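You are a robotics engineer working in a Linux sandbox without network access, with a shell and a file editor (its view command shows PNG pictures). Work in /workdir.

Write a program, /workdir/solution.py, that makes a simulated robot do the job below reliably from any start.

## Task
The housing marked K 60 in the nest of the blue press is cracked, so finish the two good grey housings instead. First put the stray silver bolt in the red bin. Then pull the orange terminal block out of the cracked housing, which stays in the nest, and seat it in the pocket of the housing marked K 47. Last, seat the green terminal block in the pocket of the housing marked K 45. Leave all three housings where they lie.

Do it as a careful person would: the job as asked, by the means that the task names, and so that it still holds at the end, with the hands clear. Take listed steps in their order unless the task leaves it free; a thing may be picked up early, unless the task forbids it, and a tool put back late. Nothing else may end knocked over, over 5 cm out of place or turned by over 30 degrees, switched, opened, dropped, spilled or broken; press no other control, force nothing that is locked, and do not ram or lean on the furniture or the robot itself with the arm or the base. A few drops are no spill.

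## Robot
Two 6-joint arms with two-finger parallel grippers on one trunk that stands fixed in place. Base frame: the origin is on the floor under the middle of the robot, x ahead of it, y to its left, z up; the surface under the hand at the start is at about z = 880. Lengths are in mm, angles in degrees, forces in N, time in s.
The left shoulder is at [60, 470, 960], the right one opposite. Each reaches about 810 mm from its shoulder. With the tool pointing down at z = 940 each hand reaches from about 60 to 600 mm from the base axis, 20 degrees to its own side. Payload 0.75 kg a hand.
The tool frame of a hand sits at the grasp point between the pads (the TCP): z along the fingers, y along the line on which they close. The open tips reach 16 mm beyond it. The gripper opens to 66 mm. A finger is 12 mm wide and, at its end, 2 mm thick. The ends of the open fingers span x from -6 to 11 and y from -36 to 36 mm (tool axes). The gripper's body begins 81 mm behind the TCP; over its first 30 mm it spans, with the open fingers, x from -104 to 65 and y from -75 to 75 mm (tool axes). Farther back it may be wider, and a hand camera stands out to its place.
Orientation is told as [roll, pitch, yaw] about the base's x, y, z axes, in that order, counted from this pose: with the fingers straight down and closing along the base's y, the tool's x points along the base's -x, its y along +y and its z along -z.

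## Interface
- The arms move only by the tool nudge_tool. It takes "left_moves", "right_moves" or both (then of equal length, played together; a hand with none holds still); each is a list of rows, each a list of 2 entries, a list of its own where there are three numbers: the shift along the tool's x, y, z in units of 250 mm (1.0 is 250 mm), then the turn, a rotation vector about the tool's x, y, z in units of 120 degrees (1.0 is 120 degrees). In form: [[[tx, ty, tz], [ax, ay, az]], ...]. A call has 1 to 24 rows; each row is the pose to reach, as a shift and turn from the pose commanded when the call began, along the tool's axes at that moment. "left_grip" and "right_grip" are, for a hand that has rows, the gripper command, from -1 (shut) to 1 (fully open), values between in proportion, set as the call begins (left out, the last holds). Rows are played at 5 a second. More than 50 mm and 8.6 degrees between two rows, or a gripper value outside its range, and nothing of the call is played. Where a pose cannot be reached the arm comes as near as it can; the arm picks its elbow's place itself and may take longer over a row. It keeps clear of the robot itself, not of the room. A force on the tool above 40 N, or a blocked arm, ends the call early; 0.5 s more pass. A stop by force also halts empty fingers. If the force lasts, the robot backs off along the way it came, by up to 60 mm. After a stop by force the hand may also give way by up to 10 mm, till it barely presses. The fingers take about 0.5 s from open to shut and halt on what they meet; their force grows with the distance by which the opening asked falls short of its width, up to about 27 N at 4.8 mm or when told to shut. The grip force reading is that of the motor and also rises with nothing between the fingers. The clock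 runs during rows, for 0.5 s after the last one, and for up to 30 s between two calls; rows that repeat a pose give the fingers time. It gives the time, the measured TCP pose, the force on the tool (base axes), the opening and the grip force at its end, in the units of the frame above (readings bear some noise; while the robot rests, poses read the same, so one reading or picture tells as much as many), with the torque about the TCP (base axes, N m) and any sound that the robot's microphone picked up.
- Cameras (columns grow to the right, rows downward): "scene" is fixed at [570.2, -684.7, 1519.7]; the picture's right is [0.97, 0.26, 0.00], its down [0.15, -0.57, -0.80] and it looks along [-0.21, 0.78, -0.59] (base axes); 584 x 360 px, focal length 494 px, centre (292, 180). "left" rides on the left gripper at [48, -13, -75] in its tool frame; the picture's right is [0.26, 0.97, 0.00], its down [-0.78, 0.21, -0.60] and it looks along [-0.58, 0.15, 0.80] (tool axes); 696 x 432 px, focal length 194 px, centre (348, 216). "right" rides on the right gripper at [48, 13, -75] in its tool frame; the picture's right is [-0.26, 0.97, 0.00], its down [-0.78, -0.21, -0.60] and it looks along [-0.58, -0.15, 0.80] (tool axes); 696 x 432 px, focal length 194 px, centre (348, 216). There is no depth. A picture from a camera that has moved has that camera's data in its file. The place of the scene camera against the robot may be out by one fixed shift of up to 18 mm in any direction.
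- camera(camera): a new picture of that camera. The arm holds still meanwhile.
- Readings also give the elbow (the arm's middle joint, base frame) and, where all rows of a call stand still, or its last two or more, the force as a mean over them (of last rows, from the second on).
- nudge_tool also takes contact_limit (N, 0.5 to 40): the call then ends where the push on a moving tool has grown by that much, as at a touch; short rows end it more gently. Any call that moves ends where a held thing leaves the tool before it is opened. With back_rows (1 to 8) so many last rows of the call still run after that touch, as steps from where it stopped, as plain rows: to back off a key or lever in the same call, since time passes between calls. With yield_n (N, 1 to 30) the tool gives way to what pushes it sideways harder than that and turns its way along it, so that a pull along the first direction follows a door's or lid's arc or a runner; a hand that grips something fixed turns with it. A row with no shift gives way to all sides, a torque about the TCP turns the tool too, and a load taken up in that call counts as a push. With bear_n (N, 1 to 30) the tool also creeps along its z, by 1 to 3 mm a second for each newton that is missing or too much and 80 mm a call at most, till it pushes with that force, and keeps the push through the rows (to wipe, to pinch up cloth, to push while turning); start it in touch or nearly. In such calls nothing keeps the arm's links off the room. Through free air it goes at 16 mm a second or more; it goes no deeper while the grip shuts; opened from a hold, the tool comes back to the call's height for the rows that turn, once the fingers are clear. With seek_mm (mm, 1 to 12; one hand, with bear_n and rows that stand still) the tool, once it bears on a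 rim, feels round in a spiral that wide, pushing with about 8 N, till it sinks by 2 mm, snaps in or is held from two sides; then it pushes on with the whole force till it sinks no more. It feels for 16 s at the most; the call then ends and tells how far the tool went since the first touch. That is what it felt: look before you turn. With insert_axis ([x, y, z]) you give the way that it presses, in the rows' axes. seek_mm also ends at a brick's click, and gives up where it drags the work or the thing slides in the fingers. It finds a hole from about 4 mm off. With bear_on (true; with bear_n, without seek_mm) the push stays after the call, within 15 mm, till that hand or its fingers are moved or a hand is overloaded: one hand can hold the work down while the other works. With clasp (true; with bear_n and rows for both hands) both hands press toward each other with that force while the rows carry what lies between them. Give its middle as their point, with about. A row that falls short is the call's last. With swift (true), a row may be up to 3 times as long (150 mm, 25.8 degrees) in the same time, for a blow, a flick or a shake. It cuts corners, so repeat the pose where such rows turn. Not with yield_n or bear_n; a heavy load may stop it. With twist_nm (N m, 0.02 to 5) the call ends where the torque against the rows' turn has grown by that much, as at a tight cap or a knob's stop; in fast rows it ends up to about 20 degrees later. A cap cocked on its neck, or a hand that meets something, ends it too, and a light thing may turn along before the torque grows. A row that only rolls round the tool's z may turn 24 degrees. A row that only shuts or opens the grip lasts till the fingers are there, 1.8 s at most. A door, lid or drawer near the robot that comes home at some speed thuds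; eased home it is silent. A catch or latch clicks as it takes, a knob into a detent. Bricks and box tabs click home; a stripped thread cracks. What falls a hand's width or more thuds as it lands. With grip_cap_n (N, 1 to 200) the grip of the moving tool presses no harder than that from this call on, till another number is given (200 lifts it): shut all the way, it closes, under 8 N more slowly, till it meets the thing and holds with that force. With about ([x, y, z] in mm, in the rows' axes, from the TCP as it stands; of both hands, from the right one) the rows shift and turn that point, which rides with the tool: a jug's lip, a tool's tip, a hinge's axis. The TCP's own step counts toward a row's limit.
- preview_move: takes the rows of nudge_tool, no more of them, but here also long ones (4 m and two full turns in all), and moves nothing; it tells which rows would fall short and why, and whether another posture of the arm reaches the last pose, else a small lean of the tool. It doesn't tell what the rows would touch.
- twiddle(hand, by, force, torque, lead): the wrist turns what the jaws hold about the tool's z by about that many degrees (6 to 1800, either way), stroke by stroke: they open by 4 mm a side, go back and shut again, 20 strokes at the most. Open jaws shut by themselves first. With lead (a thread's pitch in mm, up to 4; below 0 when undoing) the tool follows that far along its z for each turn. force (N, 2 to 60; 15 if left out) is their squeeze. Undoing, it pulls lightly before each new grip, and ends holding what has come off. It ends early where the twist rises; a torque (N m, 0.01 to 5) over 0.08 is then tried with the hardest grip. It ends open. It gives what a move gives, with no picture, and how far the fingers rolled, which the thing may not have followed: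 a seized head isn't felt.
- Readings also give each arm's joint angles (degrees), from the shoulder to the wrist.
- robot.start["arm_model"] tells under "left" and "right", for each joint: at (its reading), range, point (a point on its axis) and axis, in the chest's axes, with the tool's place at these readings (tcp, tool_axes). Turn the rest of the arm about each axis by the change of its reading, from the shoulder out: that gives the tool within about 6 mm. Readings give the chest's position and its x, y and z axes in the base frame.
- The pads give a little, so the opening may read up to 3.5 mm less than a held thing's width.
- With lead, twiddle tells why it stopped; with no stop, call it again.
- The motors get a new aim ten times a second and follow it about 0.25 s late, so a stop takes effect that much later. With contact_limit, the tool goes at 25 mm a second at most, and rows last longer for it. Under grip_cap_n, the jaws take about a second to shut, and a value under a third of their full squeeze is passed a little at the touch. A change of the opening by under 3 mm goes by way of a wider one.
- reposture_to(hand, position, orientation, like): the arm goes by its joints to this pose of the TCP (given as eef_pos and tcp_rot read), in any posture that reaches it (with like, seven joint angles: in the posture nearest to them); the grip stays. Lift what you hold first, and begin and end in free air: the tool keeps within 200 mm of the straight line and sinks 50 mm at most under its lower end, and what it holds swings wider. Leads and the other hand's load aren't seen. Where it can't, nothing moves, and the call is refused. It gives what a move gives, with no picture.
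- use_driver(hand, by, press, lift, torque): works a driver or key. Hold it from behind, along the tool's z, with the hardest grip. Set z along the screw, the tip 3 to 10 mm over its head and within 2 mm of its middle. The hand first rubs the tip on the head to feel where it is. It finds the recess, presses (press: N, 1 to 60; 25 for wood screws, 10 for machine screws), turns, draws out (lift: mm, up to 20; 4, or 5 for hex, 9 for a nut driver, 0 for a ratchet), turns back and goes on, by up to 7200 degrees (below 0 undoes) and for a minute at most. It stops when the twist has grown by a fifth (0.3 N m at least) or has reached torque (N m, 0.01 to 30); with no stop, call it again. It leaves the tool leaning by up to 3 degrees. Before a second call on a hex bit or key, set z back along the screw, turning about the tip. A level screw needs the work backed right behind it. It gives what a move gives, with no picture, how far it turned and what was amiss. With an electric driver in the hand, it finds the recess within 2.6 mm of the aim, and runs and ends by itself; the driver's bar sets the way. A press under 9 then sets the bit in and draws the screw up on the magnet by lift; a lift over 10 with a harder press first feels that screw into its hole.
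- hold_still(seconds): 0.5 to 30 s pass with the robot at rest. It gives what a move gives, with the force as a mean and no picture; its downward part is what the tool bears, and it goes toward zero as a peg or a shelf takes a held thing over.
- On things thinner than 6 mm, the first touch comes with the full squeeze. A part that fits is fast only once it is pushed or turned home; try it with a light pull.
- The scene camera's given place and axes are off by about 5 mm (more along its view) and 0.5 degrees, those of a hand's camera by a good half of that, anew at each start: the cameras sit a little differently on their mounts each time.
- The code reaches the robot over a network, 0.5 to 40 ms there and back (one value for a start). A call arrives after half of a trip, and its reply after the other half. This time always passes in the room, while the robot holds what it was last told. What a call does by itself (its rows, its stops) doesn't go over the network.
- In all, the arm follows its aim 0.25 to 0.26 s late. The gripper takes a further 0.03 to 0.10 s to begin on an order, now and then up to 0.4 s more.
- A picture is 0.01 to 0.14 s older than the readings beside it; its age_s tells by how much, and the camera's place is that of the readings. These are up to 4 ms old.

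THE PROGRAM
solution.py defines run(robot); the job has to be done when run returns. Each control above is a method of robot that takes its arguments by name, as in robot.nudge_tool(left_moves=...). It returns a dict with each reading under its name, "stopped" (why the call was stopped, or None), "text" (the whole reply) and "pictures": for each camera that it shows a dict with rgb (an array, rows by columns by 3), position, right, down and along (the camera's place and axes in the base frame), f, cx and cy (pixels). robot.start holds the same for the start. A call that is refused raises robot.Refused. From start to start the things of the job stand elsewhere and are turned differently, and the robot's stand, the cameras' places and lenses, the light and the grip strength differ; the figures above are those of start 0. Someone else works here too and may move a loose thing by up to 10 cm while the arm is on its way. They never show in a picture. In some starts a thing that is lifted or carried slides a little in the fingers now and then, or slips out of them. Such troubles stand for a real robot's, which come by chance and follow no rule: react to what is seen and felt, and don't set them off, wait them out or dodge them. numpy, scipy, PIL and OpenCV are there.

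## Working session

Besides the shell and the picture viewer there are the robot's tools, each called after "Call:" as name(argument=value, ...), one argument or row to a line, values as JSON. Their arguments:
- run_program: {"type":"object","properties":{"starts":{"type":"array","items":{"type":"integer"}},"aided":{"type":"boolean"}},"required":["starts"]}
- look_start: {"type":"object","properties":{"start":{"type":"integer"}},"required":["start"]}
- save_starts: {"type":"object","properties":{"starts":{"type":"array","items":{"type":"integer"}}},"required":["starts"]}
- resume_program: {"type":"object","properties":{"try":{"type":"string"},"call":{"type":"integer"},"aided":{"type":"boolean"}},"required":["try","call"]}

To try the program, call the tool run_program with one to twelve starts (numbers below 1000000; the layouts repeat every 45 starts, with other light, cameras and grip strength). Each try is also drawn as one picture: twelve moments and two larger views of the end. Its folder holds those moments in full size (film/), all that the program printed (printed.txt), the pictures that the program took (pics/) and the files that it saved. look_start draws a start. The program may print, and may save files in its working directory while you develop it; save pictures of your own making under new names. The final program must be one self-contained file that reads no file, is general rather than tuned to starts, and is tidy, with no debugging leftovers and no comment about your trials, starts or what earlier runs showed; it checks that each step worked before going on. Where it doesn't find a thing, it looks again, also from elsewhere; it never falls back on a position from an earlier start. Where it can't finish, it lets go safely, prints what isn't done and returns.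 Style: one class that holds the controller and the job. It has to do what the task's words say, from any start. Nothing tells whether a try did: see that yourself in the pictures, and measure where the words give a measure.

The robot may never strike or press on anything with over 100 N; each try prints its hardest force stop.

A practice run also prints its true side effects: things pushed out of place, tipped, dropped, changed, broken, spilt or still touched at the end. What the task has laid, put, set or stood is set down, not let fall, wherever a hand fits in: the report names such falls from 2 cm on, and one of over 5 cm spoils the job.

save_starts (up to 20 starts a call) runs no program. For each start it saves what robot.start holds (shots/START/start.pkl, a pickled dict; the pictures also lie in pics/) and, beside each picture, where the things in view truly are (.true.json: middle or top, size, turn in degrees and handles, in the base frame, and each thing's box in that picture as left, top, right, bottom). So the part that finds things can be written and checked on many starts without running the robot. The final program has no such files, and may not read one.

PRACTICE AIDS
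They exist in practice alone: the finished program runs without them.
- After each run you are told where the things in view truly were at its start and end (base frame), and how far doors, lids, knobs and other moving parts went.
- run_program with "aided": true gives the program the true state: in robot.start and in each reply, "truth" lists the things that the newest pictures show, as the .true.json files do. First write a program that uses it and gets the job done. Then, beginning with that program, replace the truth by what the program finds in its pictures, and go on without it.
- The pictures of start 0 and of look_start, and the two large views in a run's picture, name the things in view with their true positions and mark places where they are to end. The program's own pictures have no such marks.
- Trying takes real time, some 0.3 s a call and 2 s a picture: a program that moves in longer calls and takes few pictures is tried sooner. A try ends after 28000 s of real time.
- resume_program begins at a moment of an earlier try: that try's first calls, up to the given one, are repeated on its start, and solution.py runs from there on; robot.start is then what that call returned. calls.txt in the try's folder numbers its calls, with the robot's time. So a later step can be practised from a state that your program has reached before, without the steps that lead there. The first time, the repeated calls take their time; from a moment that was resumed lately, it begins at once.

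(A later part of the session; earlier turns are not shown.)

View /workdir/view/a.png

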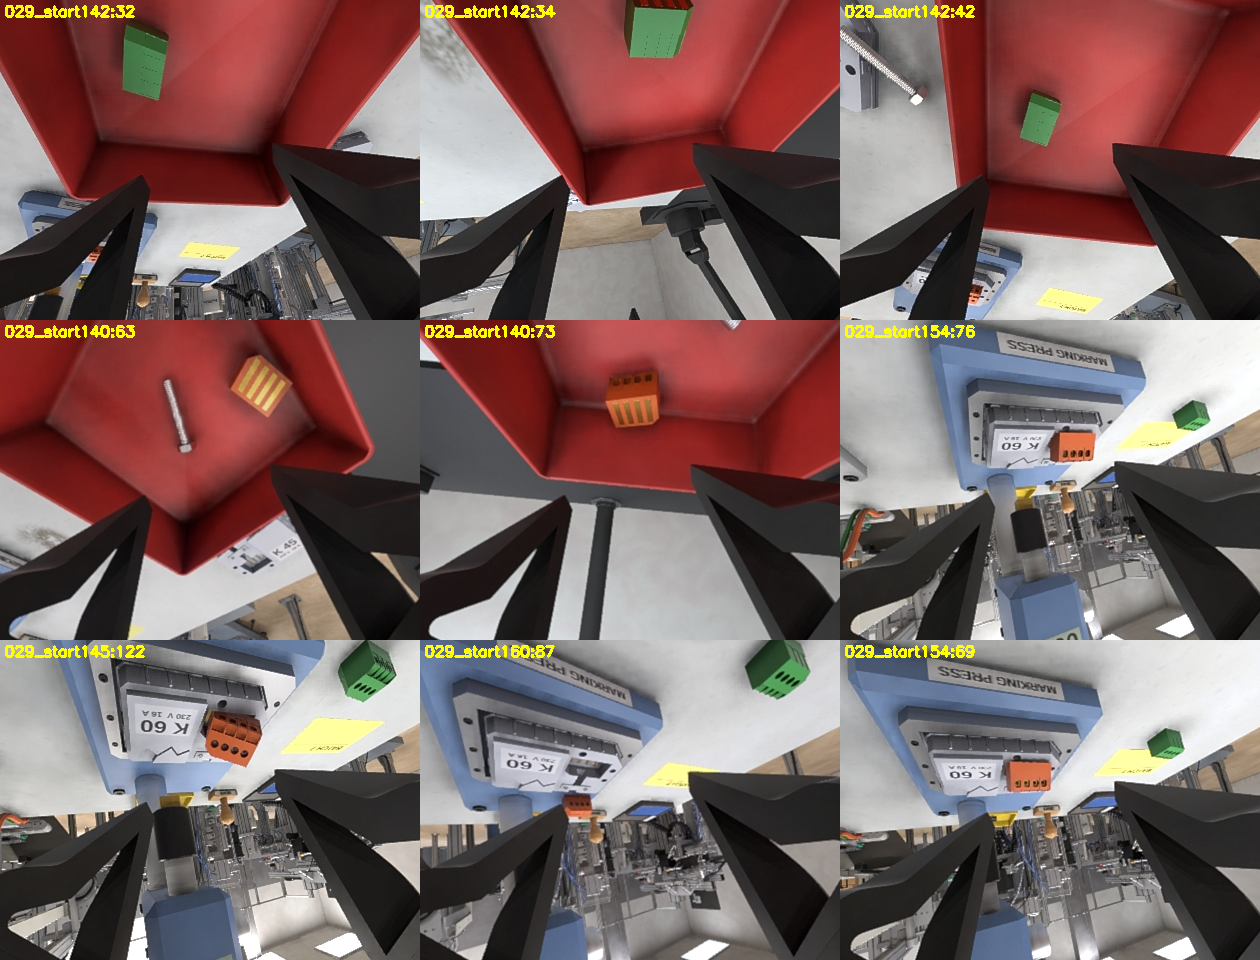

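```bash
cd /workdir; ls; ls dev; wc -l dev/p*.py dev/job.py
```

```text
dev
pics
runs
shots
solution.py
start0
view
__pycache__
astdiff.py
ba.py
ba_b.pkl
ba_b.py
ba_b2.pkl
ba_b2.py
ba_f.py
ba_h.pkl
ba_h.py
ba_h2.pkl
ba_h2.py
base.py
build.sh
crop.py
e1.py
e2.py
e3.py
e4.py
e5.py
ed.py
exp_trim.py
faults.py
faults.txt
harness.py
job.py
job_v1.py
job_v2.py
job_v3.py
job_v4.py
lag.pkl
p1.py
p2.py
p3.py
p4.py
p4_v1.bak
p4_v3.txt
plot.py
replay.py
resume.txt
same.py
sheet.py
sm
t1.py
t10.py
t11.py
t12.py
t13.py
t14.py
t15.py
t16.py
t17.py
t18.py
t19.py
t2.py
t20.py
t21.py
t22.py
t23.py
t24.py
t25.py
t26.py
t27.py
t28.py
t29.py
t3.py
t30.py
t31.py
t32.py
t33.py
t34.py
t35.py
t36.py
t37.py
t38.py
t39.py
t4.py
t40.py
t41.py
t42.py
t5.py
t6.py
t7.py
t8.py
t9.py
t_scene.py
tr
tracer.py
vis.py
wrapper.py
   288 dev/p1.py
   582 dev/p2.py
   172 dev/p3.py
   936 dev/p4.py
    11 dev/plot.py
  1978 dev/job.py
  3967 total
```

```bash
cd /workdir; cat dev/p1.py; cat dev/wrapper.py dev/faults.py dev/faults.txt
```

```text
"""Finish two switch housings: bolt into the bin, orange block into K 47, green block into K 45.

Poses are 4 x 4 matrices, lengths are in mm and angles in degrees. The arms' own readings are
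only good to a centimetre, so every grasp and insertion is steered by the hand's camera, which
fits edge models of the parts to its pictures.
"""
from contextlib import suppress
from functools import lru_cache
from itertools import product
from types import SimpleNamespace

import cv2
import numpy as np
from scipy.optimize import minimize
from scipy.spatial.transform import Rotation

HANDS = ("left", "right")
BENCH = 880.0
UP = np.array([0.0, 0.0, 1.0])


# ---------------------------------------------------------------------------------- geometry

def spin(vector):
    """The rotation matrix for a rotation vector, or for each of a stack."""
    matrices = Rotation.from_rotvec(np.reshape(vector, (-1, 3)), degrees=True).as_matrix()
    return matrices.reshape(np.shape(vector) + (3,))


def turn_of(matrix):
    return Rotation.from_matrix(matrix).as_rotvec(degrees=True)


def pose(place=(0, 0, 0), axes=np.eye(3)):
    """A pose, or a stack of poses where a stack of places or of axes is given."""
    result = np.zeros(np.broadcast_shapes(np.shape(place)[:-1], np.shape(axes)[:-2]) + (4, 4))
    result[..., :3, :3], result[..., :3, 3], result[..., 3, 3] = axes, place, 1
    return result


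def level(x, y, z, yaw=0.0):
    """The pose of a thing that lies flat."""
    return pose((x, y, z), spin((0, 0, yaw)))


def inverse(frame):
    return np.linalg.inv(frame)


def apply(frame, points):
    """Points moved by a pose, or by each of a stack of poses."""
    place = frame[:3, 3] if frame.ndim == 2 else frame[..., None, :3, 3]
    return np.asarray(points, float) @ np.swapaxes(frame[..., :3, :3], -1, -2) + place


def shifted(frame, by):
    return pose(by) @ frame


def raised(frame, by):
    return shifted(frame, by * UP)


def nudged(frame, twist):
    """The frame shifted by twist[:3] and turned about its own origin by twist[3:]."""
    return pose(frame[..., :3, 3] + twist[..., :3], spin(twist[..., 3:]) @ frame[..., :3, :3])


def twist_between(start, end):
    return np.r_[end[:3, 3] - start[:3, 3], turn_of(end[:3, :3] @ start[:3, :3].T)]


def gap_between(start, end):
    """Distance and angle between two poses."""
    twist = twist_between(start, end)
    return np.linalg.norm(twist[:3]), np.linalg.norm(twist[3:])


def level_gap(start, end):
    return np.linalg.norm((end - start)[:2, 3])


def line_between(start, end, step, turn=8.0):
    """Poses from just after start up to end, at most step mm and turn degrees apart."""
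    distance, angle = gap_between(start, end)
    count = max(1, int(np.ceil(max(distance / step, angle / turn))))
    return nudged(start, np.outer(np.arange(1, count + 1) / count, twist_between(start, end)))


def yaw_of(frame):
    return np.degrees(np.arctan2(frame[1, 0], frame[0, 0]))


def angle_between(a, b):
    return np.degrees(np.arctan2(np.linalg.norm(np.cross(a, b)), np.dot(a, b)))


def squared(frame, direction):
    """The frame turned so that its nearest axis lies along a direction."""
    axis = max([*frame[:3, :3].T, *-frame[:3, :3].T], key=lambda axis: axis @ direction)
    turn = unit(np.cross(axis, direction)) * angle_between(axis, direction)
    return nudged(frame, np.r_[0, 0, 0, turn])


def unit(vectors):
    vectors = np.asarray(vectors, float)
    return vectors / np.maximum(np.linalg.norm(vectors, axis=-1, keepdims=True), 1e-9)


def combinations(*choices):
    """All ways to take one of each list of choices, as one array for each list."""
    return np.array(list(product(*choices)), float).T


def corners(low, high):
    return np.array(list(product(*zip(low, high))), float)


def solids_at(frame, boxes):
    """The corners of each of some boxes, which are given by two corners in a frame."""
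    return [apply(frame, corners(*box)) for box in boxes]


# ------------------------------------------------------------------------ shapes of the parts
#
# Housing: origin in the middle of the pocket's rim, x toward the label, y along the cable channel.
# Block: origin in its middle, z toward the screws; it fits when its axes are the housing's.
# Bolt: origin in the middle of its thread, x along it.
# Bin: origin in the middle of its underside.
# Press, test fixture and bench: in the frame of the housing that lies in the press's nest.

RIM_HEIGHT, NEST_RIM_HEIGHT, POCKET_DEPTH, LABEL_HEIGHT = 20.0, 50.0, 12.0, 4.3
POCKET = [(-19.5, 14.5), (-19.5, -14.5), (19.5, -14.5), (19.5, 7.93), (12.93, 14.5)]
HOUSING_OUTLINE = [(-32, 51), (-32, -12), (-17, -27), (76, -27), (76, 51)]
HOUSING_HOLES = [(-25.85, 17.0), (-25.85, -3.0), (12.0, -20.8)]
HOUSING_BODY = [((x, y, -20), (77, 52, 0)) for x, y in ((-32, -14), (-26, -21), (-19, -28))]
HOUSING_BOXES = HOUSING_BODY + [((24, -24, 0), (74, 48, 4.3)), ((-16, 32, 0), (16, 42, 4))]
LETTER_K = [[(33.65, 5.9), (33.65, -5.4)], [(36.0, 0.1), (41.3, 5.9)], [(36.9, 0.5), (41.7, -5.4)]]
DIGITS = {"4": [[(54.45, 5.9), (54.45, -5.4)], [(48.3, -2.3), (56.7, -2.3)],
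                [(49.0, -1.7), (54.0, 5.9)]],
          "5": [[(65, 5.1), (59.5, 5.1), (59.2, 0.5), (62, 1.5), (64.5, 0), (65, -2), (64, -4.2),
                 (61.7, -4.9), (59.3, -4), (58.6, -2.8)]],
          "7": [[(58.3, 5.1), (65, 5.1), (62.3, 0), (61, -5.4)]]}

BLOCK_HALF = np.array([18.5, 13.3, 12.9])
BLOCK_OUTLINE = [(-18.5, -13.25), (18.5, -13.25), (18.5, 7.05), (12.2, 13.35), (-18.5, 13.35)]
BLOCK_CORNERS = np.array([(x, y, z) for x, y in BLOCK_OUTLINE for z in (-12.9, 12.9)])
TERMINALS = (-12, -4, 4, 12)
SEATED = level(0, 0, BLOCK_HALF[2] - POCKET_DEPTH)
RESTING_AXES = spin([(0, 0, 0), (90, 0, 0), (-90, 0, 0), (0, 90, 0), (0, -90, 0), (180, 0, 0)])

BOLT_LENGTH = 58.0
BOLT_BOX = ((-30, -7, -7), (30, 7, 7))
BIN_HEIGHT, BIN_FLOOR = 80.0, 3.0
BIN_BOX = ((-95, -95, 0), (95, 95, 80))
BIN_SHADOW = ((-95, -95, -999), (95, 95, 999))
BIN_BOXES = [((-95, -95, 0), (-91, 95, 80)), ((91, -95, 0), (95, 95, 80)),
             ((-95, -95, 0), (95, -91, 80)), ((-95, 91, 0), (95, 95, 80)),
             ((-95, -95, 0), (95, 95, 3))]

PRESS_BLUE = [((-60, -56, -50), (108, 182, -28)), ((20, 2, 122), (78, 162, 198))]
PRESS_BOXES = PRESS_BLUE + [
    ((-45, -40, -28), (89, 64, -12)),      # nest
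    ((35, 12, 50), (63, 40, 240)),         # ram
    ((27, 110, -28), (71, 154, 220)),      # column
    ((-8, 30, 150), (20, 72, 240)),        # lever's hub
    ((-10, -26, 240), (18, 42, 380)),      # lever
    ((205, -60, -50), (600, 160, -36)),    # test fixture's plate
    ((225, -42, -36), (600, 160, 150))]    # test fixture
BENCH_TOP = ((-363, -428, -50), (900, 400, -30))
BENCH_SHADOW = ((-363, -428, -999), (900, 400, 999))

NEST = "K 60"
HOUSINGS = ("K 47", "K 45")
SOLIDS = {"bin": BIN_BOXES, "bolt": [BOLT_BOX], "press": PRESS_BOXES,
          **dict.fromkeys((NEST, *HOUSINGS), HOUSING_BOXES),
          **dict.fromkeys(("orange", "green"), [(-BLOCK_HALF, BLOCK_HALF)])}

# Kinds of edge samples, by what lies on their left and right: dark and light, any contrast, gold
# and grey, gold and a colour, dark or shiny and a colour. The edges of a coloured solid are its
# outline where only one of their faces shows, and creases where both do.
DARK, ANY, GOLD, CONTACT, SCREW, OUTLINE, CREASE = range(7)
MARKINGS = (DARK, CONTACT, SCREW)


def edge(start, end, count, kind, face=UP, other_face=(0, 0, 0)):
    """Samples along an edge, each with its direction, the normals of its faces and its kind."""
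    start, end = np.array(start, float), np.array(end, float)
    return [np.r_[start + (end - start) * (i + 1) / (count + 1), unit(end - start), face,
                  other_face, kind] for i in range(count)]


def edge_line(points, z, spacing, kind):
    return [sample for a, b in zip(points, points[1:]) for sample in
            edge((*a, z), (*b, z), max(1, int(np.linalg.norm(np.subtract(a, b)) / spacing)), kind)]


def edge_ring(x, y, z, radius, kind):
    return [np.r_[x + radius * np.cos(a), y + radius * np.sin(a), z, -np.sin(a), np.cos(a), 0, UP,
                  0, 0, 0, kind] for a in np.linspace(0, 2 * np.pi, 10, endpoint=False)]


def edge_prism(outline, bottom, top, spacing):
    """The outline edges of an upright prism."""
    outline = np.array(outline, float)
    sides = np.roll(outline, -1, axis=0) - outline
    faces = np.c_[unit(sides)[:, ::-1] * (1, -1), np.zeros(len(sides))]
    samples = []
    for i, (a, b) in enumerate(zip(outline, outline + sides)):
        count = int(np.linalg.norm(b - a) / spacing)
        samples += edge((*a, top), (*b, top), count, OUTLINE, UP, faces[i])
        samples += edge((*a, bottom), (*b, bottom), count, OUTLINE, faces[i], -UP)
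        samples += edge((*a, bottom), (*a, top), int((top - bottom) / spacing), OUTLINE,
                        faces[i - 1], faces[i])
    return samples


def housing_edges(cracked):
    samples = edge_line([(-4.5, 14.5)] + POCKET + [(4.5, 14.5)], 0, 2, DARK)
    for near, far in ((14.5, 31), (44, 51)):
        samples += edge_line([(4.5, near), (4.5, far)], 0, 2, DARK)
        samples += edge_line([(-4.5, far), (-4.5, near)], 0, 2, DARK)
    samples += edge_line([(4.5, 32.3), (-4.5, 32.3)], 1.9, 2.5, DARK)
    samples += edge_line([(-4.5, 41.9), (4.5, 41.9)], 1.9, 2.5, DARK)
    for x, y in HOUSING_HOLES:
        samples += edge_ring(x, y, 0, 3.4, DARK)
    for x in TERMINALS:
        strip = [(x - 1.2, -9.75), (x + 1.2, -9.75), (x + 1.2, 9.75), (x - 1.2, 9.75)]
        samples += edge_line(strip + strip[:1], -11.45, 3.8, GOLD)
    for line in ([(-32, 47), (-32, -12), (-17, -27), (70, -27)], [(70, 51), (6, 51)],
                 [(-6, 51), (-28, 51)]):
        samples += edge_line(line, 0, 3.5, ANY)
    label = [(29.1, -17.95), (29.1, 7.95), (69.05, 7.95), (69.05, -17.95)]
    samples += edge_line(label + label[:1], LABEL_HEIGHT, 3, DARK)
    for a, b in map(np.array, LETTER_K + ([] if cracked else DIGITS["4"][:2])):
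        side = unit(b - a)[::-1] * (0.95, -0.95)
        samples += edge_line([a + side, b + side], LABEL_HEIGHT, 2.5, DARK)
        samples += edge_line([b - side, a - side], LABEL_HEIGHT, 2.5, DARK)
    return np.array(samples)


def block_edges():
    top = BLOCK_HALF[2]
    samples = [s for s in edge_prism(BLOCK_OUTLINE, -top, top, 2.5)
               if s[1] > -5.7 or s[2] < top - 2.5]
    samples += edge((-18.5, -13, top - 3), (18.5, -13, top - 3), 6, OUTLINE, UP, (0, -1, 0))
    for x in TERMINALS:
        samples += edge_ring(x, 3.27, top, 3.08, SCREW)
        samples += edge_line([(x + 3, -5.67), (x - 3, -5.67)], top, 2, DARK)
        wire_hole = [(x - 2.4, 8.3), (x - 2.4, 2.6), (x + 2.4, 2.6), (x + 2.4, 8.3)]
        for (xa, za), (xb, zb) in zip(wire_hole, wire_hole[1:]):
            samples += edge((xa, -13.1, za), (xb, -13.1, zb), 2, DARK, (0, -1, -0.3))
        contact = [(x - 2.25, -10.5), (x + 2.25, -10.5), (x + 2.25, 10.5), (x - 2.25, 10.5)]
        for a, b, count in zip(contact, contact[1:] + contact[:1], (1, 5, 1, 5)):
            samples += edge((*a, -top), (*b, -top), count, CONTACT, -UP)
    return np.array(samples)


def finger_edges(opening):
    samples = []
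    for side in (1, -1):
        for a, b, count in (((-18.2, 4.17, -34), (-1.58, 0, 15.85), 16),
                            ((-1.58, 0, 15.85), (8.0, 0, 15.85), 4),
                            ((8.0, 1.41, 15.85), (16.7, 16.92, -24), 16)):
            ends = (np.array([a, b]) + (0, opening / 2, 0)) * (1, side, 1)
            samples += edge(*ends[::-side], count, DARK, (1, 0, 0))
    return np.array(samples)


def nest_edges():
    """The edges of the housing in the nest that its block cannot hide, with those of its sides."""
    samples = [s for s in housing_edges(cracked=True) if abs(s[0]) > 21 or s[1] < -16]
    for start, end in (((25, -23, 4), (72, -23, 4)), ((25, -23, 0), (72, -23, 0)),
                       ((-17, -27, -11.5), (68, -27, -11.5))):
        samples += edge(start, end, 12, ANY, (0, -1, 0))
    return np.array(samples)


HOUSING_EDGES, NEST_EDGES, BLOCK_EDGES = housing_edges(cracked=False), nest_edges(), block_edges()
SEATED_EDGES = BLOCK_EDGES[BLOCK_EDGES[:, 2] > 1] + np.eye(13)[2] * SEATED[2, 3]
BIN_EDGES = np.array(edge_prism([(-91, -95), (91, -95), (95, -91), (95, 91), (91, 95), (-91, 95),
                                 (-95, 91), (-95, -91)], 0, BIN_HEIGHT, 5))

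# A finger's cross sections: z, the span in x, and the span in y beyond half the opening.
FINGER = np.array([(16, -2, 8, 0, 2), (-24, -15, 20, 3, 17), (-45, -21, 27, 4, 23),
                   (-58, -22, 34, 4, 25), (-72, -20, 24, 2, 25)], float)


import sys; sys.path.insert(0,'/workdir/dev')
from tracer import run
"""Dev-only: lets go of a thing at a chosen point, to test the recovery. Spec in faults.txt: START NAME KIND ARG.. [skip=a,b]"""
import os,re,numpy as np,job
from job import *
def install(say):
    start=int(re.search(r'start(\d+)',os.getcwd()).group(1))
    for line in open('/workdir/dev/faults.txt'):
        w=line.split()
        if w and int(w[0])==start: break
    else: return
    name,kind=w[1:3]; args=[float(x) for x in w[3:] if '=' not in x]; skip=[s for x in w if '=' in x for s in x[5:].split(',')]
    seat=Job.seat; Job.seat=lambda s,c,h: c in skip or seat(s,c,h)
    if 'orange' in skip: Job.pull_orange=lambda s:True
    if 'bolt' in skip: Job.bin_bolt=lambda s:True
    follow=Job.follow; S=SimpleNamespace(done=False,origin=None)
    def let_go(J):
        say('FAULT',name,(J.tool()@J.held.pose)[:3,3]); held,J.held=J.held,None
        J.grip(J.opening()+12,3); J.grip(0,4)
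        if J.opening()>5: J.grip(J.opening()+12,3); J.rise(30); J.grip(0,4)
        J.held=held; J.check_hold()
    def hooked(J,path,free=True):
        if S.done or not J.held or J.held.name!=name: return follow(J,path,free)
        if S.origin is None: S.origin=J.tool()
        if kind=='dist':
            fine=[]
            for p in path: fine+=list(line_between(fine[-1] if fine else J.tool(),p,4))
            for i,p in enumerate(fine):
                if gap_between(p,S.origin)[0]>=args[0]:
                    S.done=True; follow(J,fine[:i+1][::-3][::-1],free); let_go(J)
        elif gap_between(J.tool(),S.origin)[0]>25:
            S.done=True; tool=J.tool(); at=(tool@J.held.pose)[:3,3]
            if kind=='by': J.move(nudged(tool,np.array(args)))
            else:
                to=apply(J.things[kind.replace('_',' ')],args)
                goal=shifted(tool,to-at)
                if joint_room(arm_joints(J.shoulder[J.hand],goal))<0 or goal[2,2]>-0.7:
                    d=to-J.shoulder[J.hand]; goal=pointing(to,np.degrees(np.arctan2(d[1],d[0])),25)
                J.travel(goal)
            let_go(J)
        return follow(J,path,free)
    Job.follow=hooked
138 orange dist 33 skip=green
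145 orange dist 42 skip=green
154 orange dist 52 skip=green
160 orange dist 64 skip=green
144 orange by 5 -15 5 0 0 20 skip=green
140 orange bin 0 20 125 skip=green
142 green bin 30 0 125 skip=bolt,orange
157 bolt bin 10 -20 130 skip=green,orange
```

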